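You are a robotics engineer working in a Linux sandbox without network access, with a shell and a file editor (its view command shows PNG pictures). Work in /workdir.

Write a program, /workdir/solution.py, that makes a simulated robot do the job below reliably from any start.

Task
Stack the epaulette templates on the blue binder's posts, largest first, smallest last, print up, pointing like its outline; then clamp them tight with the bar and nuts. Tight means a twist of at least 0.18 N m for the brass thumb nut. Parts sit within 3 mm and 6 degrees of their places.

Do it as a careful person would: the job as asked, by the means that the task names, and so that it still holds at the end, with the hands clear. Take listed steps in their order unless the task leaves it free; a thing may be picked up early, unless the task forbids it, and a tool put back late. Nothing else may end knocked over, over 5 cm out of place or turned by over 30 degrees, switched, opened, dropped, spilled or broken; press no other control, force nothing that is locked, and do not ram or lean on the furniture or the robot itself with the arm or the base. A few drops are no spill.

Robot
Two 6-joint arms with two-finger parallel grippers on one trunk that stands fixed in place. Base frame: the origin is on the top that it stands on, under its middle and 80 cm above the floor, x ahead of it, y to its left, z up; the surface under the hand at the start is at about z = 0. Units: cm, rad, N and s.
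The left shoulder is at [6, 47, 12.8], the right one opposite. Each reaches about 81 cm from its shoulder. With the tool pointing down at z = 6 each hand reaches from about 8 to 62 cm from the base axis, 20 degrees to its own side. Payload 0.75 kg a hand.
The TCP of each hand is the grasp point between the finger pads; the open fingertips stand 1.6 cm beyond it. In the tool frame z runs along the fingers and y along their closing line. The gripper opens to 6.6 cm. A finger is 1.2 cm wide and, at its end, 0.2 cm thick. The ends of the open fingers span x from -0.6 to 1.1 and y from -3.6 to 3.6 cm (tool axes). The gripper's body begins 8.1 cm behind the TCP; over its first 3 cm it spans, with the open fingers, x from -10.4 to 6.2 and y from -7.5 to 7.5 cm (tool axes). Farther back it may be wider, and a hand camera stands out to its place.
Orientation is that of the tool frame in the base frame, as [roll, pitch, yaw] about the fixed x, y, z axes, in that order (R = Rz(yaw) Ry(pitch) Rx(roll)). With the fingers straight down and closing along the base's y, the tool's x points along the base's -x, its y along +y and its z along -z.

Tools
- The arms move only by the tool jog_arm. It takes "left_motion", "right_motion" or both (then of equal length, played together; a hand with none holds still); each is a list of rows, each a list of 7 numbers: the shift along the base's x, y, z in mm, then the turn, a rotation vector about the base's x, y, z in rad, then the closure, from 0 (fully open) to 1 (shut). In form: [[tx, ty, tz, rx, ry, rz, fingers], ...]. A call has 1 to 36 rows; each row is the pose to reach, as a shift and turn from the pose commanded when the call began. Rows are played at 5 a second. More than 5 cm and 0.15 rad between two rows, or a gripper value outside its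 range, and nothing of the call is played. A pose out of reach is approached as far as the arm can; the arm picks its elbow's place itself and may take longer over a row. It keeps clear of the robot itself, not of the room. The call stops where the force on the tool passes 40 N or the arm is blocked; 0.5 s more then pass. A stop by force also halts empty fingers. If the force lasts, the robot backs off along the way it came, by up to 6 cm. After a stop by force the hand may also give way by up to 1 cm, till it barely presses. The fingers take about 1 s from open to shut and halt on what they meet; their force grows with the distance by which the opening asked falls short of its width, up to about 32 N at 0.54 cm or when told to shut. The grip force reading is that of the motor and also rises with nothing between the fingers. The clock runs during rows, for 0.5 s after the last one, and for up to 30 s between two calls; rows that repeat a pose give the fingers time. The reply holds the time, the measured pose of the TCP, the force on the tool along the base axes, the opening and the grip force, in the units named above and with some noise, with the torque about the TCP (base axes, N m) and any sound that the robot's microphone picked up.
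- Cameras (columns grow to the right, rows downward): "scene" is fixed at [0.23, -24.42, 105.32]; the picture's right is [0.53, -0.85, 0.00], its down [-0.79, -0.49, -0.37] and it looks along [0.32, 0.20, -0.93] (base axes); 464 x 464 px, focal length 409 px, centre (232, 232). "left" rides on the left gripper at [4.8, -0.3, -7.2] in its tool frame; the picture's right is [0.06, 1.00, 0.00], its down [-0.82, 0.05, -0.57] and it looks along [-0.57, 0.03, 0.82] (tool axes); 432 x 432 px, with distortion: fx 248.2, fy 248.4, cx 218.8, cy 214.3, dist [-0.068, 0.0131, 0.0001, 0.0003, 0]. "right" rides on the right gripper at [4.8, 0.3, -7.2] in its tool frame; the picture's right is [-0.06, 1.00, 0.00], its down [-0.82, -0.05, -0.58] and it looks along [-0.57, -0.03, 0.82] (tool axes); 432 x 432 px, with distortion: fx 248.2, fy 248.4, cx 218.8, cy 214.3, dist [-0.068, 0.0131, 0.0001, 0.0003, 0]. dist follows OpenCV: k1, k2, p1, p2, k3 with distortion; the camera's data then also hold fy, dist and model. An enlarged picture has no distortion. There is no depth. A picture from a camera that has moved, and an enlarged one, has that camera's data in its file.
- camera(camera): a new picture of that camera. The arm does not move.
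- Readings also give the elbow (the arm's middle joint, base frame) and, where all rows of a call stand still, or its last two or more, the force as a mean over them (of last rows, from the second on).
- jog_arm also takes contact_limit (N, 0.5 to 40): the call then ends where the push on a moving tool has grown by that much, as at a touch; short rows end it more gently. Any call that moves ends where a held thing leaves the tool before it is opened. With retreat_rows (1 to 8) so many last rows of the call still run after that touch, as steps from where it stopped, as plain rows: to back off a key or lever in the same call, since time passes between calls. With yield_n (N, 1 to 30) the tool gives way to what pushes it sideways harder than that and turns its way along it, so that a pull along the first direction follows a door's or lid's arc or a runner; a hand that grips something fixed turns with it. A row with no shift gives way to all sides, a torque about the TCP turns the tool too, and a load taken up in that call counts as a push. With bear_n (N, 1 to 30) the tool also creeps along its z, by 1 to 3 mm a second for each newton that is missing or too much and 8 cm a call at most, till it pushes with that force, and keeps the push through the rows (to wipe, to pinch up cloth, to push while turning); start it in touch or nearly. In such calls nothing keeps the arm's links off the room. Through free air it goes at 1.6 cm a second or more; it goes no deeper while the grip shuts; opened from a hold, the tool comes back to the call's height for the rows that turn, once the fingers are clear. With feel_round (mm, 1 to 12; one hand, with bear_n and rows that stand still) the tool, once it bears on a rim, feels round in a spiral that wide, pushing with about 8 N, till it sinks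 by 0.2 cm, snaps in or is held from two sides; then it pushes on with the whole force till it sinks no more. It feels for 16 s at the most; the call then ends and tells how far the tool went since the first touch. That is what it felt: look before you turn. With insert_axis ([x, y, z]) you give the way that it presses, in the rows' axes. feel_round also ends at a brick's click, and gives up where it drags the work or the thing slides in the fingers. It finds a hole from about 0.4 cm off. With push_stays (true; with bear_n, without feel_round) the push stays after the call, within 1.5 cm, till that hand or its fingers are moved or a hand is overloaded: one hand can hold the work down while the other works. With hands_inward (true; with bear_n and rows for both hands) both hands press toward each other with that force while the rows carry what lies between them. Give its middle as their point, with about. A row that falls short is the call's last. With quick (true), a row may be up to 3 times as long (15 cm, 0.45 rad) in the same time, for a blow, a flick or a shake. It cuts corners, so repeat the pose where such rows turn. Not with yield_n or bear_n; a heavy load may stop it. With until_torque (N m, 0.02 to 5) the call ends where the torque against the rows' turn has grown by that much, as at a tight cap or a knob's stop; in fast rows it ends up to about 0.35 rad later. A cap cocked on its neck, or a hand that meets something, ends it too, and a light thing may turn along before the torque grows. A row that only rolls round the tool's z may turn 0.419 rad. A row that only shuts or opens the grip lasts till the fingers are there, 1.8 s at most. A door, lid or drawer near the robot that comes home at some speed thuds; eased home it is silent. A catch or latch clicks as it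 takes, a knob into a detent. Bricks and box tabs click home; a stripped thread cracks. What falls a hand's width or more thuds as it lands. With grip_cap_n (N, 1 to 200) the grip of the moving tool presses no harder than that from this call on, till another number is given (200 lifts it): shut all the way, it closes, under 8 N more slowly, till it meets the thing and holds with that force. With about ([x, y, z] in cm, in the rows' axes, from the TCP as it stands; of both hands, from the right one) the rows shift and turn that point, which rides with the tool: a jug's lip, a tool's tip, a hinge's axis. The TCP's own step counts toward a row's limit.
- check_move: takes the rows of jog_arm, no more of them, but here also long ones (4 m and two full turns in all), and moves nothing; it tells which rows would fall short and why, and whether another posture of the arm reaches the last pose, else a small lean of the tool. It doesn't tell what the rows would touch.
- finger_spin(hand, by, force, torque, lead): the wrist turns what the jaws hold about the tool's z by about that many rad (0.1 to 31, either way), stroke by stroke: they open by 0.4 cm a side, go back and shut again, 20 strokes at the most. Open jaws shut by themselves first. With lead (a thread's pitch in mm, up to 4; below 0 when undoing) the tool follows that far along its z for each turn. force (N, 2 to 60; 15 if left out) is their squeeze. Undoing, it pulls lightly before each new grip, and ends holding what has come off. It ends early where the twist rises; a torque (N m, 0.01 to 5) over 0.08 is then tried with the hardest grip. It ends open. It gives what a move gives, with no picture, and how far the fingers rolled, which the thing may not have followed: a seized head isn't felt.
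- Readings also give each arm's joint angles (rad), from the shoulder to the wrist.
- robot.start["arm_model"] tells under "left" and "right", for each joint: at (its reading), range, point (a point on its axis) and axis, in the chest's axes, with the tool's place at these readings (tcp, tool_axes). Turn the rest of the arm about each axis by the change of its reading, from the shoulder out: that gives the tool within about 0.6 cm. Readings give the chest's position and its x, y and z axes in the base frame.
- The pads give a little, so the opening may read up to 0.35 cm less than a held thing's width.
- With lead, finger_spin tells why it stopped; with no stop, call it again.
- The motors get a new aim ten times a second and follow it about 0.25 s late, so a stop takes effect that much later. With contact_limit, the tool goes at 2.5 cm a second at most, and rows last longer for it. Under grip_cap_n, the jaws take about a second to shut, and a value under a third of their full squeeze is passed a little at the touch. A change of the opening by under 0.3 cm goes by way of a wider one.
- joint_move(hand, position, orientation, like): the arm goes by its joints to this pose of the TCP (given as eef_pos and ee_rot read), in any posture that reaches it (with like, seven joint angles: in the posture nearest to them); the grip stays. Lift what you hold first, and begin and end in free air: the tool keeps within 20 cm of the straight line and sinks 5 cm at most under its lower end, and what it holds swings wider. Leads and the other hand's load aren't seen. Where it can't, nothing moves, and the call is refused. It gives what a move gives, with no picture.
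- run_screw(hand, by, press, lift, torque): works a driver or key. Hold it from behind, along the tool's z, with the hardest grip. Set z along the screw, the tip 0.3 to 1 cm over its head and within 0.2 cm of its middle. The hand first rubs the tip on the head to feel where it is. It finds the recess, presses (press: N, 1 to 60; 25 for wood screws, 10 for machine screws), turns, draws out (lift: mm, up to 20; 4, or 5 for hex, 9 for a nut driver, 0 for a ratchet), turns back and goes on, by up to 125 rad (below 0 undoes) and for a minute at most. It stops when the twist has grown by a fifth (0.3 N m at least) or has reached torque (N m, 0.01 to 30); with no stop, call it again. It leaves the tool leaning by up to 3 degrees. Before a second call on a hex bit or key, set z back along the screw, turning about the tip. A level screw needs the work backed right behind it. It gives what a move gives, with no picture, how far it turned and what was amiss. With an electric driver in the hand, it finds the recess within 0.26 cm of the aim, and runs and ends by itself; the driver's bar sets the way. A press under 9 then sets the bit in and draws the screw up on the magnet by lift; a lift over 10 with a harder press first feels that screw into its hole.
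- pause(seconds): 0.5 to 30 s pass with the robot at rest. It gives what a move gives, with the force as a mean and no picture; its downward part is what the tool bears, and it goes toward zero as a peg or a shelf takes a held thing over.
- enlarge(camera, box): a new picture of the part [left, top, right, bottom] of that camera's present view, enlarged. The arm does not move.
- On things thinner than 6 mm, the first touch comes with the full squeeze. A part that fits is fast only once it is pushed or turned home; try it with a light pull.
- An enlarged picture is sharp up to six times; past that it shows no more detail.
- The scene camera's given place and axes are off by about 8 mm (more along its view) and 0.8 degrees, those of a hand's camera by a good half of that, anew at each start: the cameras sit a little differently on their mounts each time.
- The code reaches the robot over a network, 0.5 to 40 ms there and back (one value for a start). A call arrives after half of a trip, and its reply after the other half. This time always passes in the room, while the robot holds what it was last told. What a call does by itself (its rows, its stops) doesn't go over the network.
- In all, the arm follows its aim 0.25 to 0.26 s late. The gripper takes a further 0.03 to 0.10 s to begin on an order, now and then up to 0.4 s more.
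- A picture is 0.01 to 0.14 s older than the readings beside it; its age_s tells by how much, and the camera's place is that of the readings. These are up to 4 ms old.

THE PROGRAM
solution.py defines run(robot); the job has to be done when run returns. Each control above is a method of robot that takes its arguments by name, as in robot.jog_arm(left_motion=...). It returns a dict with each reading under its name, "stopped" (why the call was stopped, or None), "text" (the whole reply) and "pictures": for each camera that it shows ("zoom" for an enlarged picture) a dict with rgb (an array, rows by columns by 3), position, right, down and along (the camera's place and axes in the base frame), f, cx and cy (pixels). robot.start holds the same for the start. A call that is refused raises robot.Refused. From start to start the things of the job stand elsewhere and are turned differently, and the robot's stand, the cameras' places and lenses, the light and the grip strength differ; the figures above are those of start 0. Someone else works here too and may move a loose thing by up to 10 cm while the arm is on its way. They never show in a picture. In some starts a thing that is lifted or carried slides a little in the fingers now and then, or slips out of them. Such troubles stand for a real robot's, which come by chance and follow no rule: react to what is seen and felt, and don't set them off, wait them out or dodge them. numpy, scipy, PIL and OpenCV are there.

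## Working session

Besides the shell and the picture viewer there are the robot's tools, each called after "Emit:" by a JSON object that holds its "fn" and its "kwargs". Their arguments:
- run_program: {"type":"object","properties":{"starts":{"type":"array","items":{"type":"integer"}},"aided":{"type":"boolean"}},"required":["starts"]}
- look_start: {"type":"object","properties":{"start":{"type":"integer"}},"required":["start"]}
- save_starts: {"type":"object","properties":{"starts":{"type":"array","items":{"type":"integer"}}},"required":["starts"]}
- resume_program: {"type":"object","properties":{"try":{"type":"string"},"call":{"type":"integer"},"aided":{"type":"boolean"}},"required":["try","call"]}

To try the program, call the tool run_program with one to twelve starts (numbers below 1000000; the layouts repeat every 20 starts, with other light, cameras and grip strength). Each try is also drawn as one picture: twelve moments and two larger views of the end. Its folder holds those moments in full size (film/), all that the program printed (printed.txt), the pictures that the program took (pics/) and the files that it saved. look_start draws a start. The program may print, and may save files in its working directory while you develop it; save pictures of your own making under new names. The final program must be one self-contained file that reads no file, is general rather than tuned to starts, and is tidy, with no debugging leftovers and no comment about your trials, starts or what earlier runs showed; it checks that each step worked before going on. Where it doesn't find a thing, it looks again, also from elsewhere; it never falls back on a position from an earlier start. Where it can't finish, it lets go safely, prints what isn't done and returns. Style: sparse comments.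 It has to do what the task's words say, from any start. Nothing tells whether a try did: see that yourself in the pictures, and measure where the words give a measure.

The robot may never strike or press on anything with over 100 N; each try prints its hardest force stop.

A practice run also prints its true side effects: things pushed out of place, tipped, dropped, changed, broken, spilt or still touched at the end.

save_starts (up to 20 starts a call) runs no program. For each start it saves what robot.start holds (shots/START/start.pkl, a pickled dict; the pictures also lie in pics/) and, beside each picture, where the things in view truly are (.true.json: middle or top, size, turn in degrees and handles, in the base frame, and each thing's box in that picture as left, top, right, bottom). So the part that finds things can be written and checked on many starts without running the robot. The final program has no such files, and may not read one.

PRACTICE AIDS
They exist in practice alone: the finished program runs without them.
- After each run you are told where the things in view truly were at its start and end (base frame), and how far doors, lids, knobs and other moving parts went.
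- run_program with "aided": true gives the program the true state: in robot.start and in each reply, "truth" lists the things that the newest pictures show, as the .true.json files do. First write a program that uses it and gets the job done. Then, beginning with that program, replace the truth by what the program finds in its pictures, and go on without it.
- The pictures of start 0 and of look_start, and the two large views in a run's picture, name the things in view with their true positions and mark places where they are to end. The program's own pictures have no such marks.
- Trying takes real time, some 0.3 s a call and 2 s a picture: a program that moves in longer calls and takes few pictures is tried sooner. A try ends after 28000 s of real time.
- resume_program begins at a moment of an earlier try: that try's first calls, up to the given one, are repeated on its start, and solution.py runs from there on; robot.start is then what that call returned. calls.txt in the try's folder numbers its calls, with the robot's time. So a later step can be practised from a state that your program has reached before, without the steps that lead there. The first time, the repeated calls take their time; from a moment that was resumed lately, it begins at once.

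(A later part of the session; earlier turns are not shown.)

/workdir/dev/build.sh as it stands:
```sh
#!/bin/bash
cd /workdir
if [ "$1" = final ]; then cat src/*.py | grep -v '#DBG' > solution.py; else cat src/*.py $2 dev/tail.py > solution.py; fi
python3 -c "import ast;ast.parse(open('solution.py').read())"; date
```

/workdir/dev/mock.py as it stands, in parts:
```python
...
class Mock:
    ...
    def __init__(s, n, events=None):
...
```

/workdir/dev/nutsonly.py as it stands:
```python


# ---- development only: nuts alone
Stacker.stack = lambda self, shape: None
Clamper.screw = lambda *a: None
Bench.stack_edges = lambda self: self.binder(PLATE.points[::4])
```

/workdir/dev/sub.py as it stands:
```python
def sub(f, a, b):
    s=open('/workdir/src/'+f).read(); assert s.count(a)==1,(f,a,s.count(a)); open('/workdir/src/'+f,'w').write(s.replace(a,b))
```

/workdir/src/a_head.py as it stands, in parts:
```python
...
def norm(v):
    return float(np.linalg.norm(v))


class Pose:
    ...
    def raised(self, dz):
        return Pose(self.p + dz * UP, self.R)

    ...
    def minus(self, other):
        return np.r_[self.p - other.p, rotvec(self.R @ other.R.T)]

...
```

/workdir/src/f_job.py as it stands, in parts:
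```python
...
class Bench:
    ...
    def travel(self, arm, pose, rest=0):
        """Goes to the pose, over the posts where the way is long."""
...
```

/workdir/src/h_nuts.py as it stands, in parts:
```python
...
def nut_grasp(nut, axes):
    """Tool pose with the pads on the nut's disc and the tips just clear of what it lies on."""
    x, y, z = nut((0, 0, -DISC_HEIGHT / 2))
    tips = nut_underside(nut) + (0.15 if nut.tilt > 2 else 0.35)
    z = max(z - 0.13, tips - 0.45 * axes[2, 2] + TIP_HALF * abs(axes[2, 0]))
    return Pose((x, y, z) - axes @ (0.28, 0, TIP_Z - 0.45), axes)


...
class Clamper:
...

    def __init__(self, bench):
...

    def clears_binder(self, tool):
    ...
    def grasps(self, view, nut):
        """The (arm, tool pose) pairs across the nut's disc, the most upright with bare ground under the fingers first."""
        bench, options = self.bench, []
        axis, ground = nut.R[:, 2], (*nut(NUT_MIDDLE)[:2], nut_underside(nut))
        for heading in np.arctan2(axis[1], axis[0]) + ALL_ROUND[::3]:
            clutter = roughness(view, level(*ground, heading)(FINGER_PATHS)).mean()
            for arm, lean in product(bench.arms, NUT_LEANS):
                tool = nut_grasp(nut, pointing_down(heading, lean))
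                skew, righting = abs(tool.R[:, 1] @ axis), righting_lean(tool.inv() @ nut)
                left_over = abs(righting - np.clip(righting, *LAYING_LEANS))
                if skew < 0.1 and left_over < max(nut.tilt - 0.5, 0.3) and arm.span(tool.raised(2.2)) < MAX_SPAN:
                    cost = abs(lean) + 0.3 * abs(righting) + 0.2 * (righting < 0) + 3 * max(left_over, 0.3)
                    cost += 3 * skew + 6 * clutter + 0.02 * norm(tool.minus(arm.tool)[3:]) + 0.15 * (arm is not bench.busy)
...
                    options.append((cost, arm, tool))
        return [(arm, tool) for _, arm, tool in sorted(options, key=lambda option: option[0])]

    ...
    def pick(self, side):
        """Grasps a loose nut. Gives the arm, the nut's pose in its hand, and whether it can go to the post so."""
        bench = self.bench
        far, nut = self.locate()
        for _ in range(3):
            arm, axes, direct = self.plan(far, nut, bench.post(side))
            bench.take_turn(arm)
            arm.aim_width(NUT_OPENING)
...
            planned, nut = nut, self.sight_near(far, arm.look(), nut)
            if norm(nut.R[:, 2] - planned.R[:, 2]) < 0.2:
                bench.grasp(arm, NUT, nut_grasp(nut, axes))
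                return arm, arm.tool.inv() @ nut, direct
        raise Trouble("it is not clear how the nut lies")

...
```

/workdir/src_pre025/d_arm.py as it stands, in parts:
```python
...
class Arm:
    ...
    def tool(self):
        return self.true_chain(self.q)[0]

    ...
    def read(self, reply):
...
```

```bash
cd /workdir && python3 - <<'EOF'
exec(open('/workdir/dev/sub.py').read())
sub('h_nuts.py','''    def __init__(self, bench):
        self.bench = bench
''','''    def __init__(self, bench):
        self.bench, self.tried = bench, []
''')
sub('h_nuts.py','''                    options.append((cost, arm, tool))
''','''                    cost += 0.5 * sum(norm(tool.minus(old) * (1, 1, 1, 6, 6, 6)) < 2 for old in self.tried)
                    options.append((cost, arm, tool))
''')
sub('h_nuts.py','''            bench.travel(arm, nut_grasp(nut, axes).raised(2.2), rest=3)
''','''            self.tried.append(nut_grasp(nut, axes))
            bench.travel(arm, self.tried[-1].raised(2.2), rest=3)
''')
EOF
sed -i 's/\[m.parts.pop(o) for o in TEMPLATES\]/[m.parts.pop(o) for o in TEMPLATES + [BAR]]/' dev/mock.py
cat dev/nutsonly.py dev/tumble.py > /tmp/h.py; (time python3 dev/mock.py 12 "{}" /tmp/h.py) 2>&1 | grep "mock\|plan\|TROUBLE\|laying\|done\|Error\|CAP\|Stopp\|real" | cut -c1-170 | tail -22
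```

```text
  plan right 0.55 0.55 True
      mock: dropped nut1 [19.37  9.98  1.34] 80 -> 90
TROUBLE dropped on purpose
  plan left 0.42 -1.16 False
  laying [34.49 10.51  1.94] 18 -0.85
      mock: dropped nut1 [34.89 10.35  2.3 ] 17 -> 0
  plan left 0.55 0.55 True
      mock: dropped nut1 [18.95  7.43  1.34] 80 -> 90
TROUBLE dropped on purpose
  plan left -0.75 0.84 False
  laying [34.49 10.51  1.85] 10 0.66
      mock: dropped nut1 [34.61 10.5   2.3 ] 10 -> 0
  plan left 0.55 0.55 True
      mock: dropped nut1 [41.23 10.99  2.24] 80 -> 90
TROUBLE dropped on purpose
  plan left -0.75 0.82 False
  laying [34.49 10.51  1.84] 10 0.66
      mock: dropped nut1 [34.39 10.48  2.3 ] 9 -> 0
  plan left 0.3 0.3 True
      mock: dropped nut1 [34.49 -3.98  7.28] 0 -> 0
done 446.29999999998745 113.24718236923218 [] [array([34.49,  2.02,  7.29]), array([34.49, -3.98,  7.28])]
real	1m53.821s
```

```bash
cd /workdir && (time python3 dev/mock.py 3 "{2:slip(6,(2,3,.4))}") 2>&1 | grep "mock\|plan\|TROUBLE\|laying\|done\|Error\|CAP\|Stopp\|real" | cut -c1-170 | tail -22; dev/build.sh x dev/tumble.py
```

```text
  plan right False 0.55 0
      mock: dropped template S [29.5 14.   4.5] 2 -> 0
      mock: dropped clamp bar [29.5 14.   5.3] 2 -> 0
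  plan left 0.0 0.0 True
      mock: dropped nut1 [29.59 16.94  7.3 ] 2 -> 0
  plan left 0.0 0.0 True
      mock: dropped nut0 [29.59 10.94  7.28] 1 -> 0
      mock: dropped nut1 [29.5 17.   7.2] 0 -> 0
      mock: dropped nut1 [29.5  17.    7.09] 0 -> 0
      mock: dropped nut1 [29.5  17.    6.98] 0 -> 0
      mock: dropped nut1 [29.5  17.    6.87] 0 -> 0
      mock: dropped nut1 [29.5  17.    6.77] 0 -> 0
      mock: dropped nut1 [29.5 17.   6.7] 0 -> 0
      mock: dropped nut0 [29.5  11.    7.17] 0 -> 0
      mock: dropped nut0 [29.5  11.    7.07] 0 -> 0
      mock: dropped nut0 [29.5  11.    6.96] 0 -> 0
      mock: dropped nut0 [29.5  11.    6.85] 0 -> 0
      mock: dropped nut0 [29.5  11.    6.75] 0 -> 0
      mock: dropped nut0 [29.5 11.   6.7] 0 -> 0
      mock: dropped nut1 [29.5 17.   6.7] 0 -> 0
done 572.4999999999932 35.87167716026306 ['template 3XL', 'template 2XL', 'template XL', 'template L', 'template M', 'template S', 'clamp bar'] [array([29.5, 11. ,  6.7])
real	0m36.239s
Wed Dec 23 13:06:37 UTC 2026
```

Emit:
{"fn": "run_program", "kwargs": {"starts": [80,81,82,84,85,87,89,92,94,96,98,99], "aided": true}}

```text
start 80: the program ran to its end; ended at 860 s after 523 calls; force stops 0; side effects: none; picture: runs/025_start80/film.png
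truly, at the start (base frame, cm): epaulette template middle [26.5, 35.8, 1.9], turned -90.0 degrees; epaulette template middle [18.5, -7.8, 1.9], turned -90.0 degrees; epaulette template middle [34.5, -7.8, 1.9], turned -90.0 degrees; epaulette template middle [18.5, 35.8, 1.9], turned -90.0 degrees; epaulette template middle [34.5, 35.8, 1.9], turned -90.0 degrees; epaulette template middle [26.5, -7.8, 1.9], turned -90.0 degrees; clamp bar middle [19.0, 14.0, 2.1], turned -90.0 degrees; brass thumb nut middle [45.3, 23.6, 0.7], turned -75.0 degrees; brass thumb nut middle [20.5, 2.4, 1.6], turned -94.0 degrees; cuff tab pattern middle [48.5, -37.9, 0.1], turned 90.0 degrees; waist tab pattern middle [49.5, -37.2, 0.3], turned 90.0 degrees; pocket facing pattern middle [49.2, -37.1, 0.2], turned 90.0 degrees; foil wrapped pen middle [55.9, -46.2, 0.5], turned 172.0 degrees; amber ballpoint pen middle [55.6, -47.2, 0.4], turned 173.0 degrees; blank pattern card middle [26.2, -36.5, 0.1], turned 90.0 degrees; pocket flap pattern middle [51.0, -32.9, 0.4], turned 90.0 degrees
truly, at the end (base frame, cm): epaulette template middle [29.6, 14.1, 2.3], turned -90.0 degrees; epaulette template middle [29.5, 14.1, 2.7], turned -90.0 degrees; epaulette template middle [29.6, 14.1, 3.1], turned -89.0 degrees; epaulette template middle [29.5, 14.1, 3.5], turned -90.0 degrees; epaulette template middle [29.6, 14.1, 3.9], turned -90.0 degrees; epaulette template middle [29.5, 14.1, 4.2], turned -89.0 degrees; clamp bar middle [29.5, 14.1, 4.8], turned -90.0 degrees; brass thumb nut middle [23.9, 22.1, 2.3], turned 111.0 degrees; brass thumb nut middle [29.6, 17.1, 6.7], turned -64.0 degrees; rubber stamp middle [38.0, 51.0, 3.9], turned 115.0 degrees; iron pattern weight middle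 [26.5, 54.5, 2.4], turned 90.0 degrees; iron pattern weight middle [19.0, 50.0, 2.4], turned 90.0 degrees; pen pot middle [20.0, 64.0, 4.9], turned 90.0 degrees; ink pad middle [37.0, 62.5, 0.8], turned 90.0 degrees; blank pattern card middle [26.2, -36.5, 0.1], turned 90.0 degrees; eraser middle [50.0, 50.0, 0.6], turned 140.0 degrees

start 81: the program ran to its end; ended at 1055 s after 550 calls; force stops 0; side effects: none; picture: runs/025_start81/film.png
truly, at the start (base frame, cm): epaulette template middle [31.5, 25.8, 1.9], turned -90.0 degrees; epaulette template middle [23.5, -17.8, 1.9], turned -90.0 degrees; epaulette template middle [39.5, -17.8, 1.9], turned -90.0 degrees; epaulette template middle [23.5, 25.8, 1.9], turned -90.0 degrees; epaulette template middle [39.5, 25.8, 1.9], turned -90.0 degrees; epaulette template middle [31.5, -17.8, 1.9], turned -90.0 degrees; clamp bar middle [24.0, 4.0, 2.1], turned -90.0 degrees; brass thumb nut middle [52.6, 11.5, 0.7], turned -157.0 degrees; brass thumb nut middle [20.2, -8.3, 1.6], turned -89.0 degrees; template binder middle [34.5, 4.0, 3.9], turned -90.0 degrees; template board middle [31.5, 4.0, 0.9], turned -90.0 degrees; iron pattern weight middle [24.0, 40.0, 2.4], turned 90.0 degrees; rubber stamp middle [43.0, 41.0, 3.9], turned 115.0 degrees; iron pattern weight middle [31.5, 44.5, 2.4], turned 90.0 degrees; tape measure middle [57.4, -29.7, 0.8], its own corners [[62.9, -55.5, 1.2], [50.6, 6.6, 1.6], [50.6, 6.5, 0.0], [62.8, -54.4, 0.0]], 50% lying open; pencil middle [60.0, 28.0, 0.4], turned 158.0 degrees
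truly, at the end (base frame, cm): epaulette template middle [34.5, 4.0, 2.3], turned -89.0 degrees; epaulette template middle [34.5, 3.9, 2.7], turned -90.0 degrees; epaulette template middle [34.6, 4.0, 3.1], turned -90.0 degrees; epaulette template middle [34.6, 4.0, 3.5], turned -90.0 degrees; epaulette template middle [34.6, 4.0, 3.9], turned -90.0 degrees; epaulette template middle [34.5, 3.9, 4.2], turned -90.0 degrees; clamp bar middle [34.6, 4.0, 4.8], turned -90.0 degrees; brass thumb nut middle [34.5, 7.0, 6.7], turned 62.0 degrees; brass thumb nut middle [33.2, 14.3, 2.3], turned -62.0 degrees; blank pattern card middle [31.2, -46.5, 0.1], turned 90.0 degrees; iron pattern weight middle [31.5, 44.5, 2.4], turned 90.0 degrees; iron pattern weight middle [24.0, 40.0, 2.4], turned 90.0 degrees; rubber stamp middle [43.0, 41.0, 3.9], turned 115.0 degrees; cuff tab pattern middle [53.5, -47.9, 0.1], turned 90.0 degrees; waist tab pattern middle [54.5, -47.2, 0.3], turned 90.0 degrees; pocket facing pattern middle [54.2, -47.1, 0.2], turned 90.0 degrees

start 82: the program ran to its end; ended at 393 s after 314 calls; force stops 0; side effects: none; picture: runs/025_start82/film.png
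truly, at the start (base frame, cm): epaulette template middle [31.5, 30.8, 1.9], turned -90.0 degrees; epaulette template middle [23.5, -12.8, 1.9], turned -90.0 degrees; epaulette template middle [39.5, -12.8, 1.9], turned -90.0 degrees; epaulette template middle [23.5, 30.8, 1.9], turned -90.0 degrees; epaulette template middle [39.5, 30.8, 1.9], turned -90.0 degrees; epaulette template middle [31.5, -12.8, 1.9], turned -90.0 degrees; clamp bar middle [24.0, 9.0, 2.1], turned -90.0 degrees; brass thumb nut middle [48.9, 31.3, 0.7], turned 29.0 degrees; brass thumb nut middle [30.5, 19.9, 1.6], turned 88.0 degrees; template binder middle [34.5, 9.0, 3.9], turned -90.0 degrees; template board middle [31.5, 9.0, 0.9], turned -90.0 degrees; rubber stamp middle [43.0, 46.0, 3.9], turned 115.0 degrees; iron pattern weight middle [31.5, 49.5, 2.4], turned 90.0 degrees; iron pattern weight middle [24.0, 45.0, 2.4], turned 90.0 degrees; eraser middle [55.0, 45.0, 0.6], turned 140.0 degrees; ink pad middle [42.0, 57.5, 0.8], turned 90.0 degrees
truly, at the end (base frame, cm): epaulette template middle [34.5, 9.0, 2.3], turned -90.0 degrees; epaulette template middle [34.5, 9.0, 2.7], turned -90.0 degrees; epaulette template middle [34.5, 9.0, 3.1], turned -91.0 degrees; epaulette template middle [34.4, 9.1, 3.5], turned -90.0 degrees; epaulette template middle [34.5, 9.0, 3.9], turned -90.0 degrees; epaulette template middle [34.5, 9.0, 4.2], turned -90.0 degrees; clamp bar middle [34.5, 9.1, 4.8], turned -90.0 degrees; brass thumb nut middle [48.8, 31.3, 0.7], turned 27.0 degrees; brass thumb nut middle [31.9, 20.0, 1.6], turned 97.0 degrees; pencil middle [60.0, 33.0, 0.4], turned 158.0 degrees; eraser middle [55.0, 45.0, 0.6], turned 140.0 degrees; rubber stamp middle [43.0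, 46.0, 3.9], turned 115.0 degrees; pattern ticket middle [56.0, 56.0, 0.1], turned 81.0 degrees; template binder middle [34.5, 9.0, 3.9], turned -90.0 degrees; blank pattern card middle [31.2, -41.5, 0.1], turned 90.0 degrees; ink pad middle [42.0, 57.5, 0.8], turned 90.0 degrees

start 84: the program ran to its end; ended at 1441 s after 968 calls; force stops 0; side effects: none; picture: runs/025_start84/film.png
truly, at the start (base frame, cm): epaulette template middle [26.5, 25.8, 1.9], turned -90.0 degrees; epaulette template middle [18.5, -17.8, 1.9], turned -90.0 degrees; epaulette template middle [34.5, -17.8, 1.9], turned -90.0 degrees; epaulette template middle [18.5, 25.8, 1.9], turned -90.0 degrees; epaulette template middle [34.5, 25.8, 1.9], turned -90.0 degrees; epaulette template middle [26.5, -17.8, 1.9], turned -90.0 degrees; clamp bar middle [19.0, 4.0, 2.1], turned -90.0 degrees; brass thumb nut middle [37.0, 2.2, 1.6], turned -125.0 degrees; brass thumb nut middle [15.7, -6.2, 1.6], turned -72.0 degrees; cuff tab pattern middle [48.5, -47.9, 0.1], turned 90.0 degrees; pocket facing pattern middle [49.2, -47.1, 0.2], turned 90.0 degrees; waist tab pattern middle [49.5, -47.2, 0.3], turned 90.0 degrees; pocket flap pattern middle [51.0, -42.9, 0.4], turned 90.0 degrees; blank pattern card middle [26.2, -46.5, 0.1], turned 90.0 degrees; rubber stamp middle [38.0, 41.0, 3.9], turned 115.0 degrees; template binder middle [29.5, 4.0, 3.9], turned -90.0 degrees
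truly, at the end (base frame, cm): epaulette template middle [29.5, 4.1, 2.3], turned -90.0 degrees; epaulette template middle [29.4, 4.1, 2.7], turned -90.0 degrees; epaulette template middle [29.5, 4.1, 3.1], turned -90.0 degrees; epaulette template middle [29.4, 4.2, 3.5], turned -90.0 degrees; epaulette template middle [29.4, 4.3, 3.9], turned -91.0 degrees; epaulette template middle [29.4, 4.1, 4.3], turned -90.0 degrees; clamp bar middle [29.5, 4.2, 4.9], turned -90.0 degrees; brass thumb nut middle [29.4, 7.2, 6.0], turned 2.0 degrees; brass thumb nut middle [29.4, 1.2, 6.0], turned 51.0 degrees; pen pot middle [20.0, 54.0, 4.9], turned 90.0 degrees; blank pattern card middle [26.2, -46.5, 0.1], turned 90.0 degrees; iron pattern weight middle [26.5, 44.5, 2.4], turned 90.0 degrees; ink pad middle [37.0, 52.5, 0.8], turned 90.0 degrees; rubber stamp middle [38.0, 41.0, 3.9], turned 115.0 degrees; iron pattern weight middle [19.0, 40.0, 2.4], turned 90.0 degrees; cuff tab pattern middle [48.5, -47.9, 0.1], turned 90.0 degrees

start 85: the program ran to its end; ended at 1367 s after 746 calls; force stops 0; side effects: none; picture: runs/025_start85/film.png
truly, at the start (base frame, cm): epaulette template middle [31.5, 30.8, 1.9], turned -90.0 degrees; epaulette template middle [23.5, -12.8, 1.9], turned -90.0 degrees; epaulette template middle [39.5, -12.8, 1.9], turned -90.0 degrees; epaulette template middle [23.5, 30.8, 1.9], turned -90.0 degrees; epaulette template middle [39.5, 30.8, 1.9], turned -90.0 degrees; epaulette template middle [31.5, -12.8, 1.9], turned -90.0 degrees; clamp bar middle [24.0, 9.0, 2.1], turned -90.0 degrees; brass thumb nut middle [37.4, 22.0, 1.6], turned 12.0 degrees; brass thumb nut middle [26.6, -0.1, 1.6], turned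 -31.0 degrees; template binder middle [34.5, 9.0, 3.9], turned -90.0 degrees; template board middle [31.5, 9.0, 0.9], turned -90.0 degrees; iron pattern weight middle [24.0, 45.0, 2.4], turned 90.0 degrees; rubber stamp middle [43.0, 46.0, 3.9], turned 115.0 degrees; iron pattern weight middle [31.5, 49.5, 2.4], turned 90.0 degrees; tape measure middle [57.4, -24.7, 0.8], its own corners [[62.9, -50.5, 1.2], [50.6, 11.6, 1.6], [50.6, 11.5, 0.0], [62.8, -49.4, 0.0]], 50% lying open; pencil middle [60.0, 33.0, 0.4], turned 158.0 degrees
truly, at the end (base frame, cm): epaulette template middle [34.5, 9.1, 2.3], turned -90.0 degrees; epaulette template middle [34.5, 8.9, 2.7], turned -90.0 degrees; epaulette template middle [34.5, 9.0, 3.1], turned -90.0 degrees; epaulette template middle [34.5, 9.0, 3.5], turned -90.0 degrees; epaulette template middle [34.5, 9.0, 3.9], turned -91.0 degrees; epaulette template middle [34.5, 9.1, 4.2], turned -90.0 degrees; clamp bar middle [34.6, 9.1, 4.8], turned -90.0 degrees; brass thumb nut middle [22.4, 9.3, 2.3], turned -28.0 degrees; brass thumb nut middle [34.5, 12.0, 6.7], turned -77.0 degrees; pen pot middle [25.0, 59.0, 4.9], turned 90.0 degrees; iron pattern weight middle [31.5, 49.5, 2.4], turned 90.0 degrees; iron pattern weight middle [24.0, 45.0, 2.4], turned 90.0 degrees; rubber stamp middle [43.0, 46.0, 3.9], turned 115.0 degrees; blank pattern card middle [31.2, -41.5, 0.1], turned 90.0 degrees; ink pad middle [42.0, 57.5, 0.8], turned 90.0 degrees; cuff tab pattern middle [53.5, -42.9, 0.1], turned 90.0 degrees

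start 87: the program ran to its end; ended at 1180 s after 650 calls; force stops 0; side effects: binder nut1 on the floor; picture: runs/025_start87/film.png
truly, at the start (base frame, cm): epaulette template middle [31.5, 30.8, 1.9], turned -90.0 degrees; epaulette template middle [23.5, -12.8, 1.9], turned -90.0 degrees; epaulette template middle [39.5, -12.8, 1.9], turned -90.0 degrees; epaulette template middle [23.5, 30.8, 1.9], turned -90.0 degrees; epaulette template middle [39.5, 30.8, 1.9], turned -90.0 degrees; epaulette template middle [31.5, -12.8, 1.9], turned -90.0 degrees; clamp bar middle [24.0, 9.0, 2.1], turned -90.0 degrees; brass thumb nut middle [51.7, 18.7, 0.7], turned -120.0 degrees; brass thumb nut middle [25.6, 17.8, 1.6], turned -160.0 degrees; blank pattern card middle [31.2, -41.5, 0.1], turned 90.0 degrees; cuff tab pattern middle [53.5, -42.9, 0.1], turned 90.0 degrees; waist tab pattern middle [54.5, -42.2, 0.3], turned 90.0 degrees; pocket facing pattern middle [54.2, -42.1, 0.2], turned 90.0 degrees; rubber stamp middle [43.0, 46.0, 3.9], turned 115.0 degrees; pocket flap pattern middle [56.0, -37.9, 0.4], turned 90.0 degrees; iron pattern weight middle [31.5, 49.5, 2.4], turned 90.0 degrees
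truly, at the end (base frame, cm): epaulette template middle [34.5, 9.0, 2.3], turned -91.0 degrees; epaulette template middle [34.5, 8.9, 2.7], turned -91.0 degrees; epaulette template middle [34.5, 8.9, 3.1], turned -91.0 degrees; epaulette template middle [34.5, 9.0, 3.5], turned -90.0 degrees; epaulette template middle [34.5, 9.0, 3.9], turned -90.0 degrees; epaulette template middle [34.5, 8.9, 4.2], turned -91.0 degrees; clamp bar middle [34.5, 8.9, 4.8], turned -91.0 degrees; brass thumb nut middle [34.5, 12.0, 6.7], turned -72.0 degrees; pen pot middle [25.0, 59.0, 4.9], turned 90.0 degrees; iron pattern weight middle [31.5, 49.5, 2.4], turned 90.0 degrees; iron pattern weight middle [24.0, 45.0, 2.4], turned 90.0 degrees; rubber stamp middle [43.0, 46.0, 3.9], turned 115.0 degrees; blank pattern card middle [31.2, -41.5, 0.1], turned 90.0 degrees; ink pad middle [42.0, 57.5, 0.8], turned 90.0 degrees; eraser middle [55.0, 45.0, 0.6], turned 140.0 degrees; pattern ticket middle [56.0, 56.0, 0.1], turned 81.0 degrees

start 89: the program ran to its end; ended at 1673 s after 832 calls; force stops 0; side effects: none; picture: runs/025_start89/film.png
truly, at the start (base frame, cm): epaulette template middle [26.5, 35.8, 1.9], turned -90.0 degrees; epaulette template middle [18.5, -7.8, 1.9], turned -90.0 degrees; epaulette template middle [34.5, -7.8, 1.9], turned -90.0 degrees; epaulette template middle [18.5, 35.8, 1.9], turned -90.0 degrees; epaulette template middle [34.5, 35.8, 1.9], turned -90.0 degrees; epaulette template middle [26.5, -7.8, 1.9], turned -90.0 degrees; clamp bar middle [19.0, 14.0, 2.1], turned -90.0 degrees; brass thumb nut middle [36.4, 1.8, 1.6], turned -44.0 degrees; brass thumb nut middle [21.2, 3.1, 1.6], turned -54.0 degrees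; cuff tab pattern middle [48.5, -37.9, 0.1], turned 90.0 degrees; waist tab pattern middle [49.5, -37.2, 0.3], turned 90.0 degrees; pocket facing pattern middle [49.2, -37.1, 0.2], turned 90.0 degrees; foil wrapped pen middle [55.9, -46.2, 0.5], turned 172.0 degrees; amber ballpoint pen middle [55.6, -47.2, 0.4], turned 173.0 degrees; blank pattern card middle [26.2, -36.5, 0.1], turned 90.0 degrees; pocket flap pattern middle [51.0, -32.9, 0.4], turned 90.0 degrees
truly, at the end (base frame, cm): epaulette template middle [29.5, 14.0, 2.3], turned -89.0 degrees; epaulette template middle [29.6, 14.0, 2.7], turned -90.0 degrees; epaulette template middle [29.4, 13.9, 3.1], turned -90.0 degrees; epaulette template middle [29.5, 13.9, 3.5], turned -89.0 degrees; epaulette template middle [29.5, 13.9, 3.9], turned -89.0 degrees; epaulette template middle [29.5, 14.0, 4.2], turned -89.0 degrees; clamp bar middle [29.4, 14.0, 4.8], turned -90.0 degrees; brass thumb nut middle [44.2, -0.5, 1.4], turned -109.0 degrees; brass thumb nut middle [29.5, 17.0, 6.7], turned -111.0 degrees; rubber stamp middle [38.0, 51.0, 3.9], turned 115.0 degrees; iron pattern weight middle [26.5, 54.5, 2.4], turned 90.0 degrees; iron pattern weight middle [19.0, 50.0, 2.4], turned 90.0 degrees; ink pad middle [37.0, 62.5, 0.8], turned 90.0 degrees; blank pattern card middle [26.2, -36.5, 0.1], turned 90.0 degrees; eraser middle [50.0, 50.0, 0.6], turned 140.0 degrees; pattern ticket middle [51.0, 61.0, 0.1], turned 81.0 degrees

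start 92: the program ran to its end; ended at 1365 s after 921 calls; force stops 0; side effects: none; picture: runs/025_start92/film.png
truly, at the start (base frame, cm): epaulette template middle [31.5, 20.8, 1.9], turned -90.0 degrees; epaulette template middle [23.5, -22.8, 1.9], turned -90.0 degrees; epaulette template middle [39.5, -22.8, 1.9], turned -90.0 degrees; epaulette template middle [23.5, 20.8, 1.9], turned -90.0 degrees; epaulette template middle [39.5, 20.8, 1.9], turned -90.0 degrees; epaulette template middle [31.5, -22.8, 1.9], turned -90.0 degrees; clamp bar middle [24.0, -1.0, 2.1], turned -90.0 degrees; brass thumb nut middle [26.2, 8.0, 1.6], turned 159.0 degrees; brass thumb nut middle [21.1, -9.2, 1.6], turned -40.0 degrees; template binder middle [34.5, -1.0, 3.9], turned -90.0 degrees; template board middle [31.5, -1.0, 0.9], turned -90.0 degrees; rubber stamp middle [43.0, 36.0, 3.9], turned 115.0 degrees; iron pattern weight middle [24.0, 35.0, 2.4], turned 90.0 degrees; iron pattern weight middle [31.5, 39.5, 2.4], turned 90.0 degrees; eraser middle [55.0, 35.0, 0.6], turned 140.0 degrees; pencil middle [60.0, 23.0, 0.4], turned 158.0 degrees
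truly, at the end (base frame, cm): epaulette template middle [34.2, -0.9, 2.3], turned -90.0 degrees; epaulette template middle [34.2, -1.0, 2.7], turned -90.0 degrees; epaulette template middle [34.2, -1.0, 3.1], turned -90.0 degrees; epaulette template middle [34.2, -1.0, 3.5], turned -90.0 degrees; epaulette template middle [34.2, -0.9, 3.9], turned -90.0 degrees; epaulette template middle [34.2, -1.0, 4.3], turned -90.0 degrees; clamp bar middle [34.2, -1.0, 4.9], turned -90.0 degrees; brass thumb nut middle [34.2, 2.0, 6.0], turned 154.0 degrees; brass thumb nut middle [34.2, -4.0, 6.0], turned -173.0 degrees; pen pot middle [25.0, 49.0, 4.9], turned 90.0 degrees; blank pattern card middle [31.2, -51.5, 0.1], turned 90.0 degrees; iron pattern weight middle [31.5, 39.5, 2.4], turned 90.0 degrees; ink pad middle [42.0, 47.5, 0.8], turned 90.0 degrees; iron pattern weight middle [24.0, 35.0, 2.4], turned 90.0 degrees; rubber stamp middle [43.0, 36.0, 3.9], turned 115.0 degrees; cuff tab pattern middle [53.5, -52.9, 0.1], turned 90.0 degrees

start 94: the program ran to its end; ended at 1468 s after 937 calls; force stops 0; side effects: none; picture: runs/025_start94/film.png
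truly, at the start (base frame, cm): epaulette template middle [31.5, 35.8, 1.9], turned -90.0 degrees; epaulette template middle [23.5, -7.8, 1.9], turned -90.0 degrees; epaulette template middle [39.5, -7.8, 1.9], turned -90.0 degrees; epaulette template middle [23.5, 35.8, 1.9], turned -90.0 degrees; epaulette template middle [39.5, 35.8, 1.9], turned -90.0 degrees; epaulette template middle [31.5, -7.8, 1.9], turned -90.0 degrees; clamp bar middle [24.0, 14.0, 2.1], turned -90.0 degrees; brass thumb nut middle [26.1, 3.0, 1.6], turned -33.0 degrees; brass thumb nut middle [33.8, 0.7, 1.6], turned 77.0 degrees; template binder middle [34.5, 14.0, 3.9], turned -90.0 degrees; template board middle [31.5, 14.0, 0.9], turned -90.0 degrees; iron pattern weight middle [24.0, 50.0, 2.4], turned 90.0 degrees; rubber stamp middle [43.0, 51.0, 3.9], turned 115.0 degrees; iron pattern weight middle [31.5, 54.5, 2.4], turned 90.0 degrees; tape measure middle [57.4, -19.7, 0.8], its own corners [[62.9, -45.5, 1.2], [50.6, 16.6, 1.6], [50.6, 16.5, 0.0], [62.8, -44.4, 0.0]], 50% lying open; blank pattern card middle [31.3, -36.5, 0.1], turned 90.0 degrees
truly, at the end (base frame, cm): epaulette template middle [34.4, 14.2, 2.3], turned -90.0 degrees; epaulette template middle [34.5, 14.2, 2.7], turned -90.0 degrees; epaulette template middle [34.4, 14.1, 3.1], turned -90.0 degrees; epaulette template middle [34.4, 14.1, 3.5], turned -90.0 degrees; epaulette template middle [34.4, 14.2, 3.9], turned -90.0 degrees; epaulette template middle [34.4, 14.1, 4.3], turned -90.0 degrees; clamp bar middle [34.4, 14.2, 4.9], turned -90.0 degrees; brass thumb nut middle [34.4, 11.1, 6.0], turned 139.0 degrees; brass thumb nut middle [34.4, 17.1, 6.0], turned -149.0 degrees; iron pattern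 weight middle [31.5, 54.5, 2.4], turned 90.0 degrees; iron pattern weight middle [24.0, 50.0, 2.4], turned 90.0 degrees; pen pot middle [25.0, 64.0, 4.9], turned 90.0 degrees; rubber stamp middle [43.0, 51.0, 3.9], turned 115.0 degrees; blank pattern card middle [31.3, -36.5, 0.1], turned 90.0 degrees; ink pad middle [42.0, 62.5, 0.8], turned 90.0 degrees; eraser middle [55.0, 50.0, 0.6], turned 140.0 degrees

start 96: the program ran to its end; ended at 1145 s after 620 calls; force stops 0; side effects: binder nut0 on the floor; picture: runs/025_start96/film.png
truly, at the start (base frame, cm): epaulette template middle [31.5, 30.8, 1.9], turned -90.0 degrees; epaulette template middle [23.5, -12.8, 1.9], turned -90.0 degrees; epaulette template middle [39.5, -12.8, 1.9], turned -90.0 degrees; epaulette template middle [23.5, 30.8, 1.9], turned -90.0 degrees; epaulette template middle [39.5, 30.8, 1.9], turned -90.0 degrees; epaulette template middle [31.5, -12.8, 1.9], turned -90.0 degrees; clamp bar middle [24.0, 9.0, 2.1], turned -90.0 degrees; brass thumb nut middle [44.8, 32.2, 0.7], turned -161.0 degrees; brass thumb nut middle [41.8, 15.5, 1.6], turned 100.0 degrees; template binder middle [34.5, 9.0, 3.9], turned -90.0 degrees; template board middle [31.5, 9.0, 0.9], turned -90.0 degrees; rubber stamp middle [43.0, 46.0, 3.9], turned 115.0 degrees; iron pattern weight middle [24.0, 45.0, 2.4], turned 90.0 degrees; iron pattern weight middle [31.5, 49.5, 2.4], turned 90.0 degrees; pen pot middle [25.0, 59.0, 4.9], turned 90.0 degrees; ink pad middle [42.0, 57.5, 0.8], turned 90.0 degrees
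truly, at the end (base frame, cm): epaulette template middle [34.5, 9.0, 2.3], turned -89.0 degrees; epaulette template middle [34.4, 9.1, 2.7], turned -90.0 degrees; epaulette template middle [34.5, 8.9, 3.1], turned -90.0 degrees; epaulette template middle [34.4, 9.0, 3.5], turned -90.0 degrees; epaulette template middle [34.4, 9.1, 3.9], turned -90.0 degrees; epaulette template middle [34.4, 9.1, 4.2], turned -90.0 degrees; clamp bar middle [34.4, 9.0, 4.8], turned -90.0 degrees; brass thumb nut middle [34.4, 12.0, 6.7], turned -109.0 degrees; pen pot middle [25.0, 59.0, 4.9], turned 90.0 degrees; iron pattern weight middle [31.5, 49.5, 2.4], turned 90.0 degrees; iron pattern weight middle [24.0, 45.0, 2.4], turned 90.0 degrees; rubber stamp middle [43.0, 46.0, 3.9], turned 115.0 degrees; blank pattern card middle [31.3, -41.5, 0.1], turned 90.0 degrees; ink pad middle [42.0, 57.5, 0.8], turned 90.0 degrees; cuff tab pattern middle [53.5, -42.9, 0.1], turned 90.0 degrees; eraser middle [55.0, 45.0, 0.6], turned 140.0 degrees

start 98: the program ran to its end; ended at 2780 s after 1143 calls; force stops 1, the hardest at 46 N; side effects: none; picture: runs/025_start98/film.png
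truly, at the start (base frame, cm): epaulette template middle [31.5, 30.8, 1.9], turned -90.0 degrees; epaulette template middle [23.5, -12.8, 1.9], turned -90.0 degrees; epaulette template middle [39.5, -12.8, 1.9], turned -90.0 degrees; epaulette template middle [23.5, 30.8, 1.9], turned -90.0 degrees; epaulette template middle [39.5, 30.8, 1.9], turned -90.0 degrees; epaulette template middle [31.5, -12.8, 1.9], turned -90.0 degrees; clamp bar middle [24.0, 9.0, 2.1], turned -90.0 degrees; brass thumb nut middle [44.0, 16.4, 1.2], turned 118.0 degrees; brass thumb nut middle [25.6, -1.4, 1.6], turned -135.0 degrees; template binder middle [34.5, 9.0, 3.9], turned -90.0 degrees; template board middle [31.5, 9.0, 0.9], turned -90.0 degrees; iron pattern weight middle [24.0, 45.0, 2.4], turned 90.0 degrees; rubber stamp middle [43.0, 46.0, 3.9], turned 115.0 degrees; iron pattern weight middle [31.5, 49.5, 2.4], turned 90.0 degrees; pen pot middle [25.0, 59.0, 4.9], turned 90.0 degrees; eraser middle [55.0, 45.0, 0.6], turned 140.0 degrees
truly, at the end (base frame, cm): epaulette template middle [34.5, 8.8, 2.3], turned -91.0 degrees; epaulette template middle [34.5, 8.9, 2.7], turned -91.0 degrees; epaulette template middle [34.6, 8.8, 3.1], turned -91.0 degrees; epaulette template middle [34.6, 8.9, 3.5], turned -91.0 degrees; epaulette template middle [34.5, 8.9, 3.9], turned -89.0 degrees; epaulette template middle [34.5, 8.8, 4.2], turned -89.0 degrees; clamp bar middle [34.5, 8.9, 4.8], turned -89.0 degrees; brass thumb nut middle [34.5, 11.9, 6.7], turned 118.0 degrees; brass thumb nut middle [32.1, 19.3, 2.3], turned 132.0 degrees; pen pot middle [25.0, 59.0, 4.9], turned 90.0 degrees; iron pattern weight middle [31.5, 49.5, 2.4], turned 90.0 degrees; iron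 pattern weight middle [24.0, 45.0, 2.4], turned 90.0 degrees; blank pattern card middle [31.3, -41.5, 0.1], turned 90.0 degrees; rubber stamp middle [43.0, 46.0, 3.9], turned 115.0 degrees; ink pad middle [42.0, 57.5, 0.8], turned 90.0 degrees; cuff tab pattern middle [53.5, -42.9, 0.1], turned 90.0 degrees

start 99: the program ran to its end; ended at 1104 s after 646 calls; force stops 0; side effects: none; picture: runs/025_start99/film.png
truly, at the start (base frame, cm): epaulette template middle [31.5, 30.8, 1.9], turned -90.0 degrees; epaulette template middle [23.5, -12.8, 1.9], turned -90.0 degrees; epaulette template middle [39.5, -12.8, 1.9], turned -90.0 degrees; epaulette template middle [23.5, 30.8, 1.9], turned -90.0 degrees; epaulette template middle [39.5, 30.8, 1.9], turned -90.0 degrees; epaulette template middle [31.5, -12.8, 1.9], turned -90.0 degrees; clamp bar middle [24.0, 9.0, 2.1], turned -90.0 degrees; brass thumb nut middle [50.1, 22.2, 0.7], turned -104.0 degrees; brass thumb nut middle [21.5, -1.0, 1.6], turned 124.0 degrees; template binder middle [34.5, 9.0, 3.9], turned -90.0 degrees; template board middle [31.5, 9.0, 0.9], turned -90.0 degrees; rubber stamp middle [43.0, 46.0, 3.9], turned 115.0 degrees; iron pattern weight middle [24.0, 45.0, 2.4], turned 90.0 degrees; iron pattern weight middle [31.5, 49.5, 2.4], turned 90.0 degrees; pen pot middle [25.0, 59.0, 4.9], turned 90.0 degrees; eraser middle [55.0, 45.0, 0.6], turned 140.0 degrees
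truly, at the end (base frame, cm): epaulette template middle [34.5, 8.9, 2.3], turned -90.0 degrees; epaulette template middle [34.5, 8.9, 2.7], turned -89.0 degrees; epaulette template middle [34.6, 8.9, 3.1], turned -90.0 degrees; epaulette template middle [34.6, 8.9, 3.5], turned -90.0 degrees; epaulette template middle [34.6, 9.0, 3.9], turned -90.0 degrees; epaulette template middle [34.6, 8.9, 4.2], turned -90.0 degrees; clamp bar middle [34.5, 8.9, 4.8], turned -90.0 degrees; brass thumb nut middle [34.5, 11.9, 6.7], turned -137.0 degrees; brass thumb nut middle [23.1, 8.9, 2.3], turned 7.0 degrees; iron pattern weight middle [31.5, 49.5, 2.4], turned 90.0 degrees; iron pattern weight middle [24.0, 45.0, 2.4], turned 90.0 degrees; rubber stamp middle [43.0, 46.0, 3.9], turned 115.0 degrees; blank pattern card middle [31.2, -41.5, 0.1], turned 90.0 degrees; ink pad middle [42.0, 57.5, 0.8], turned 90.0 degrees; eraser middle [55.0, 45.0, 0.6], turned 140.0 degrees; cuff tab pattern middle [53.5, -42.9, 0.1], turned 90.0 degrees
```

```bash
cd /workdir && for s in 82 80 81; do echo "=== $s"; sed -n '/put on the first/,$p' runs/025_start$s/out.txt | grep -v "trim\|gap\|held\|on post\|noted" | cut -c1-150 | tail -42; done
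```

```text
=== 82
[266] == put on the first nut 331.1
[276]   nut 1.00 1.00 [30.4  19.67  2.29] 0
[277]   plan left 0.55 0.55 True
[280]   near 1.00 1.00 [-0.8  0.4 -0.2  0.   0.   0. ]
[284]   at grasp [ 0.2 -1.4 -0.7  0.5  1.3 -0.2] [-0.1 -0.4 -0.6]
[285]   width 2.69 2.68 32.6
[300]   nut 0.89 1.00 [48.65 31.24  1.4 ] 0
[301]   plan left 0.55 0.55 True
[304]   near 1.00 1.00 [ 1.2 -1.  -0.2 -0.  -0.   0. ]
[307]   at grasp [ 0.1  0.3  1.   0.1  0.6 -0. ] [-1.2  0.8 -0.5]
[308]   width 2.65 2.68 33.1
[309] TROUBLE the left hand cannot reach [49.5 30.8 10.9]
[313] CAP AGAIN the left hand cannot reach [49.4 30.8 11.4]
[313] TROUBLE the left hand cannot reach [49.5 30.8 10.9]
[313] CAP AGAIN the left hand cannot reach [49.4 30.8 11.4]
[313] TROUBLE the left hand cannot reach [49.5 30.8 10.9]
[313] CAP AGAIN the left hand cannot reach [49.4 30.8 11.4]
[313] == put on the second nut 392.8
[313] TROUBLE the left hand cannot reach [49.5 30.8 10.9]
[313] CAP AGAIN the left hand cannot reach [49.4 30.8 11.4]
[313] TROUBLE the left hand cannot reach [49.5 30.8 10.9]
[313] CAP AGAIN the left hand cannot reach [49.4 30.8 11.4]
[313] TROUBLE the left hand cannot reach [49.5 30.8 10.9]
[313] CAP AGAIN the left hand cannot reach [49.4 30.8 11.4]
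[313] == tighten the first nut 392.8
[313] TROUBLE the left hand cannot reach [49.5 30.8 10.9]
[313] Stopped: the left hand cannot reach [49.4 30.8 11.4]. Not done: tighten the first nut, tighten the second nut, check that the first nut is still
[313] The hands could not be put aside: the left hand cannot reach [49.4 30.8 11.4].
=== 80
[313]   nut 0.98 1.00 [45.33 -2.61  1.4 ] 0
[315]   plan left 0.55 0.55 True
[318]   near 1.00 1.00 [-1.4  0.1 -0.2  0.  -0.   0. ]
[323]   at grasp [-0.8 -0.3 -0.6  0.4  0.5 -0.4] [-0.7  1.1  0.2]
[324]   width 2.67 2.68 32.9
[330] DROP at [24.03  3.7   6.9 ]
[330] TROUBLE dropped on purpose
[342]   nut 1.00 1.00 [45.3  23.71  1.4 ] 0
[343]   plan left 0.55 0.55 True
[346]   near 1.00 1.00 [-0.7  0.5 -0.1 -0.  -0.   0. ]
[350]   at grasp [-1.   0.8 -1.6  0.4 -0.5  0.1] [-2.3  1.5 -0.3]
[351]   width 2.65 2.68 32.4
[356] DROP at [22.3  23.48  4.64]
[356] TROUBLE dropped on purpose
[371]   two views 0.77 [25.17  4.    1.85] [25.1   3.69  2.16] 92
[373]   plan left -0.75 0.85 False
[377]   far and near 0.00 [ 1.21  1.84 -1.32] [-0.01  1.    0.06] [-1.    0.01 -0.03]
[377] TROUBLE the nut is not where it was
[389]   two views 0.00 [23.83 20.83  1.85] [25.72 17.47  5.74] 89
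[391]   nut 0.77 1.00 [24.36  3.67  2.18] 52
[393]   two views 0.84 [24.36  3.67  2.18] [25.    3.62  2.28] 90
[395]   plan left 0.42 -1.15 False
[399]   far and near 0.81 [-0.02  0.02  0.18] [-1.   -0.01 -0.01] [-1.   -0.01 -0.  ]
[403]   at grasp [-1.2 -0.5 -1.1  0.6 -1.  -0.1] [-0.3 -0.7 -0.3]
[404]   width 2.62 2.68 33.1
[405]   laying [24.5  25.67  1.93] 17 -0.85
[409]   laid [-0.3  0.6 -0.8  0.3  0.1  0.3] [-1.3 -0.3  0.4]
[414]   nut 1.00 1.00 [24.69 25.67  2.29] 0
[415]   plan left 0.0 0.0 True
[418]   near 1.00 1.00 [-1.  -0.3 -0.2  0.   0.   0. ]
[422]   at grasp [ 0.4  0.1 -0.2  1.6  1.5 -0.3] [-0.7  0.   0.6]
[423]   width 2.62 2.68 33.2
[438]   capped [-0.   -0.04  0.28]
[438] == put on the second nut 614.4
[442]   two views 0.00 [45.   23.17  1.85] [44.97 25.49  0.69] 89
[453]   two views 0.00 [23.83 20.83  1.85] [25.58 19.55  5.64] 89
[458]   two views 0.00 [20.33  2.67  1.85] [19.01 -0.57  6.  ] 88
[462]   two views 0.00 [45.   23.17  1.85] [42.91 24.66  1.3 ] 90
[511]   two views 0.00 [23.83 20.83  1.85] [25.85 19.61  3.15] 102
[515]   two views 0.00 [20.33  2.67  1.85] [18.7  -0.32  6.54] 94
[520]   two views 0.00 [45.   23.17  1.85] [43.06 24.28  2.72] 89
[520] Stopped: the thumb nut was not found. Not done: put on the second nut, tighten the first nut, tighten the second nut, check that the first nut i
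=== 81
[332]   near 0.64 1.00 [-0.1 -0.8  8.8  0.  -0.   0. ]
[332]   far and near 1.00 [ 0.   -0.04  0.75] [ 0.02  0.02 -1.  ] [0. 0. 1.]
[334]   plan left -0.75 2.39 False
[339]   far and near 0.92 [ 0.02 -0.02  0.09] [ 0.01  0.01 -1.  ] [ 0.  0. -1.]
[342]   at grasp [-0.3 -0.9 -0.  -0.4  0.7  0. ] [-0.5  0.3  0.2]
[343]   width 2.67 2.68 32.7
[344]   laying [29.68 -7.17  2.44] 100 0.66
[350]   laid [ 0.1  1.2 -0.5 -0.6 -0.  -0.4] [ 0.6 -0.5 -0.3]
[357]   nut 0.89 1.00 [27.58 -6.01  2.3 ] 0
[358]   plan right 0.55 0.55 True
[361]   near 1.00 1.00 [-0.5 -0.5 -0.2 -0.   0.   0. ]
[363]   at grasp [-0.5  0.4 -0.4 -0.6 -0.1  0.1] [0.1 0.8 0.4]
[364]   width 2.64 2.68 32.2
[369] DROP at [24.92 13.58  7.  ]
[369] TROUBLE dropped on purpose
[383]   two views 0.79 [25.   15.17  1.85] [25.27 14.37  2.21] 91
[385]   plan left -0.75 0.83 False
[388]   far and near 0.83 [ 0.01 -0.01  0.04] [-0.54 -0.84 -0.03] [-0.53 -0.85 -0.01]
[392]   at grasp [ 0.2 -0.  -1.   1.  -1.3 -0.5] [ 0.4 -0.3  1. ]
[393]   width 2.64 2.68 32.7
[394]   laying [29.68 -7.17  1.83] 9 0.66
[399]   laid [-0.  -0.1  1.3 -0.3 -0.4 -0.4] [-0.1 -0.7 -0.1]
[406]   nut 1.00 1.00 [29.68 -7.19  2.29] 0
[409]   plan left 0.15 0.15 True
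[414]   near 0.97 1.00 [-0.6  0.   0.  -0.   0.  -0. ]
[416]   at grasp [ 0.1 -0.6 -0.1  0.  -0.  -0.1] [0.  1.4 1.1]
[417]   width 2.7 2.68 32.8
[432]   capped [ 0.05 -0.01  0.75]
[432] == put on the second nut 686.3
[437]   two views 0.54 [33.   15.67  1.85] [33.19 14.5   1.55] 71
[441]   two views 0.00 [28.   45.67  1.85] [27.84 45.9   2.33] 91
[445]   two views 0.00 [16.83 47.17  1.85] [15.81 47.17  1.35] 84
[451]   two views 0.56 [20.   -8.    1.85] [20.33 -8.46  0.74] 92
[457]   two views 0.00 [52.5  12.17  1.85] [50.39 14.43  5.04] 95
[469]   two views 0.00 [33.17 15.5   1.85] [33.82 13.04  0.75] 91
[475]   two views 0.58 [20.   -8.    1.85] [20.35 -7.07  0.65] 91
[481]   two views 0.00 [52.5  12.17  1.85] [53.35 13.24  2.8 ] 88
[529]   two views 0.00 [16.67 47.17  1.85] [15.29 46.67  0.64] 98
[534]   two views 0.00 [33.17 15.5   1.85] [32.6  12.95  0.6 ] 86
[539]   two views 0.00 [20.   -8.    1.85] [20.33 -6.42  0.95] 92
[546]   two views 0.00 [52.5  12.17  1.85] [53.28 13.64  1.88] 91
[546] Stopped: the thumb nut was not found. Not done: put on the second nut, tighten the first nut, tighten the second nut, check that the first nut i
```

```bash
cd /workdir && for d in runs/025*; do echo "== $d: drops $(grep -c DROP $d/out.txt) laid $(grep -c laying $d/out.txt) | $(grep -h 'TROUBLE\|Stopped\|Error\|CAP' $d/out.txt | grep -v purpose | sed 's/^\[[0-9]*\] //' | cut -c1-70 | sort | uniq -c | tr -s ' ' | tr '\n' ';')"; done
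```

```text
== runs/025_start80: drops 3 laid 1 |  1 Stopped: the thumb nut was not found. Not done: put on the second nut,; 1 TROUBLE the nut is not where it was;
== runs/025_start81: drops 3 laid 2 |  1 Stopped: the thumb nut was not found. Not done: put on the second nut,;
== runs/025_start82: drops 0 laid 0 |  6 CAP AGAIN the left hand cannot reach [49.4 30.8 11.4]; 1 Stopped: the left hand cannot reach [49.4 30.8 11.4]. Not done: tighte; 1 TROUBLE the left arm was stopped in row 3 (left hand): the held thing ; 7 TROUBLE the left hand cannot reach [49.5 30.8 10.9];
== runs/025_start84: drops 6 laid 4 |  3 TROUBLE the nut is out of reach;
== runs/025_start85: drops 5 laid 5 |  1 Stopped: the thumb nut was not found. Not done: put on the second nut,; 1 TROUBLE the left arm was stopped in row 1 (left hand): the held thing ; 1 TROUBLE the left arm was stopped in row 3 (left hand): the held thing ; 1 TROUBLE the nut is not where it was; 1 TROUBLE the right arm was stopped in row 2 (right hand): the held thin;
== runs/025_start87: drops 5 laid 3 |  1 Stopped: the thumb nut was not found. Not done: put on the second nut,; 1 TROUBLE the nut is not where it was;
== runs/025_start89: drops 5 laid 4 |  1 Stopped: the thumb nut was not found. Not done: put on the second nut,; 1 TROUBLE the left arm was short of its aim; 1 TROUBLE the nut is not where it was;
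== runs/025_start92: drops 6 laid 4 |  1 TROUBLE the left arm was stopped in row 3 (left hand): the held thing ; 1 TROUBLE the nut is not where it was;
== runs/025_start94: drops 6 laid 5 | 
== runs/025_start96: drops 3 laid 1 |  1 Stopped: the thumb nut was not found. Not done: put on the second nut,; 1 TROUBLE the nut is not where it was;
== runs/025_start98: drops 6 laid 4 |  1 CAP AGAIN a nut is not on its post; 1 Stopped: the thumb nut was not found. Not done: put on the second nut,; 1 TROUBLE the fingers missed the thumb nut; 1 TROUBLE the left arm was stopped in row 3 (left hand): the force on th; 7 TROUBLE the nut is not where it was; 2 TROUBLE the nut is out of reach;
== runs/025_start99: drops 4 laid 3 |  1 Stopped: the thumb nut was not found. Not done: put on the second nut,; 1 TROUBLE the clamp bar is not seen in the hand;
```

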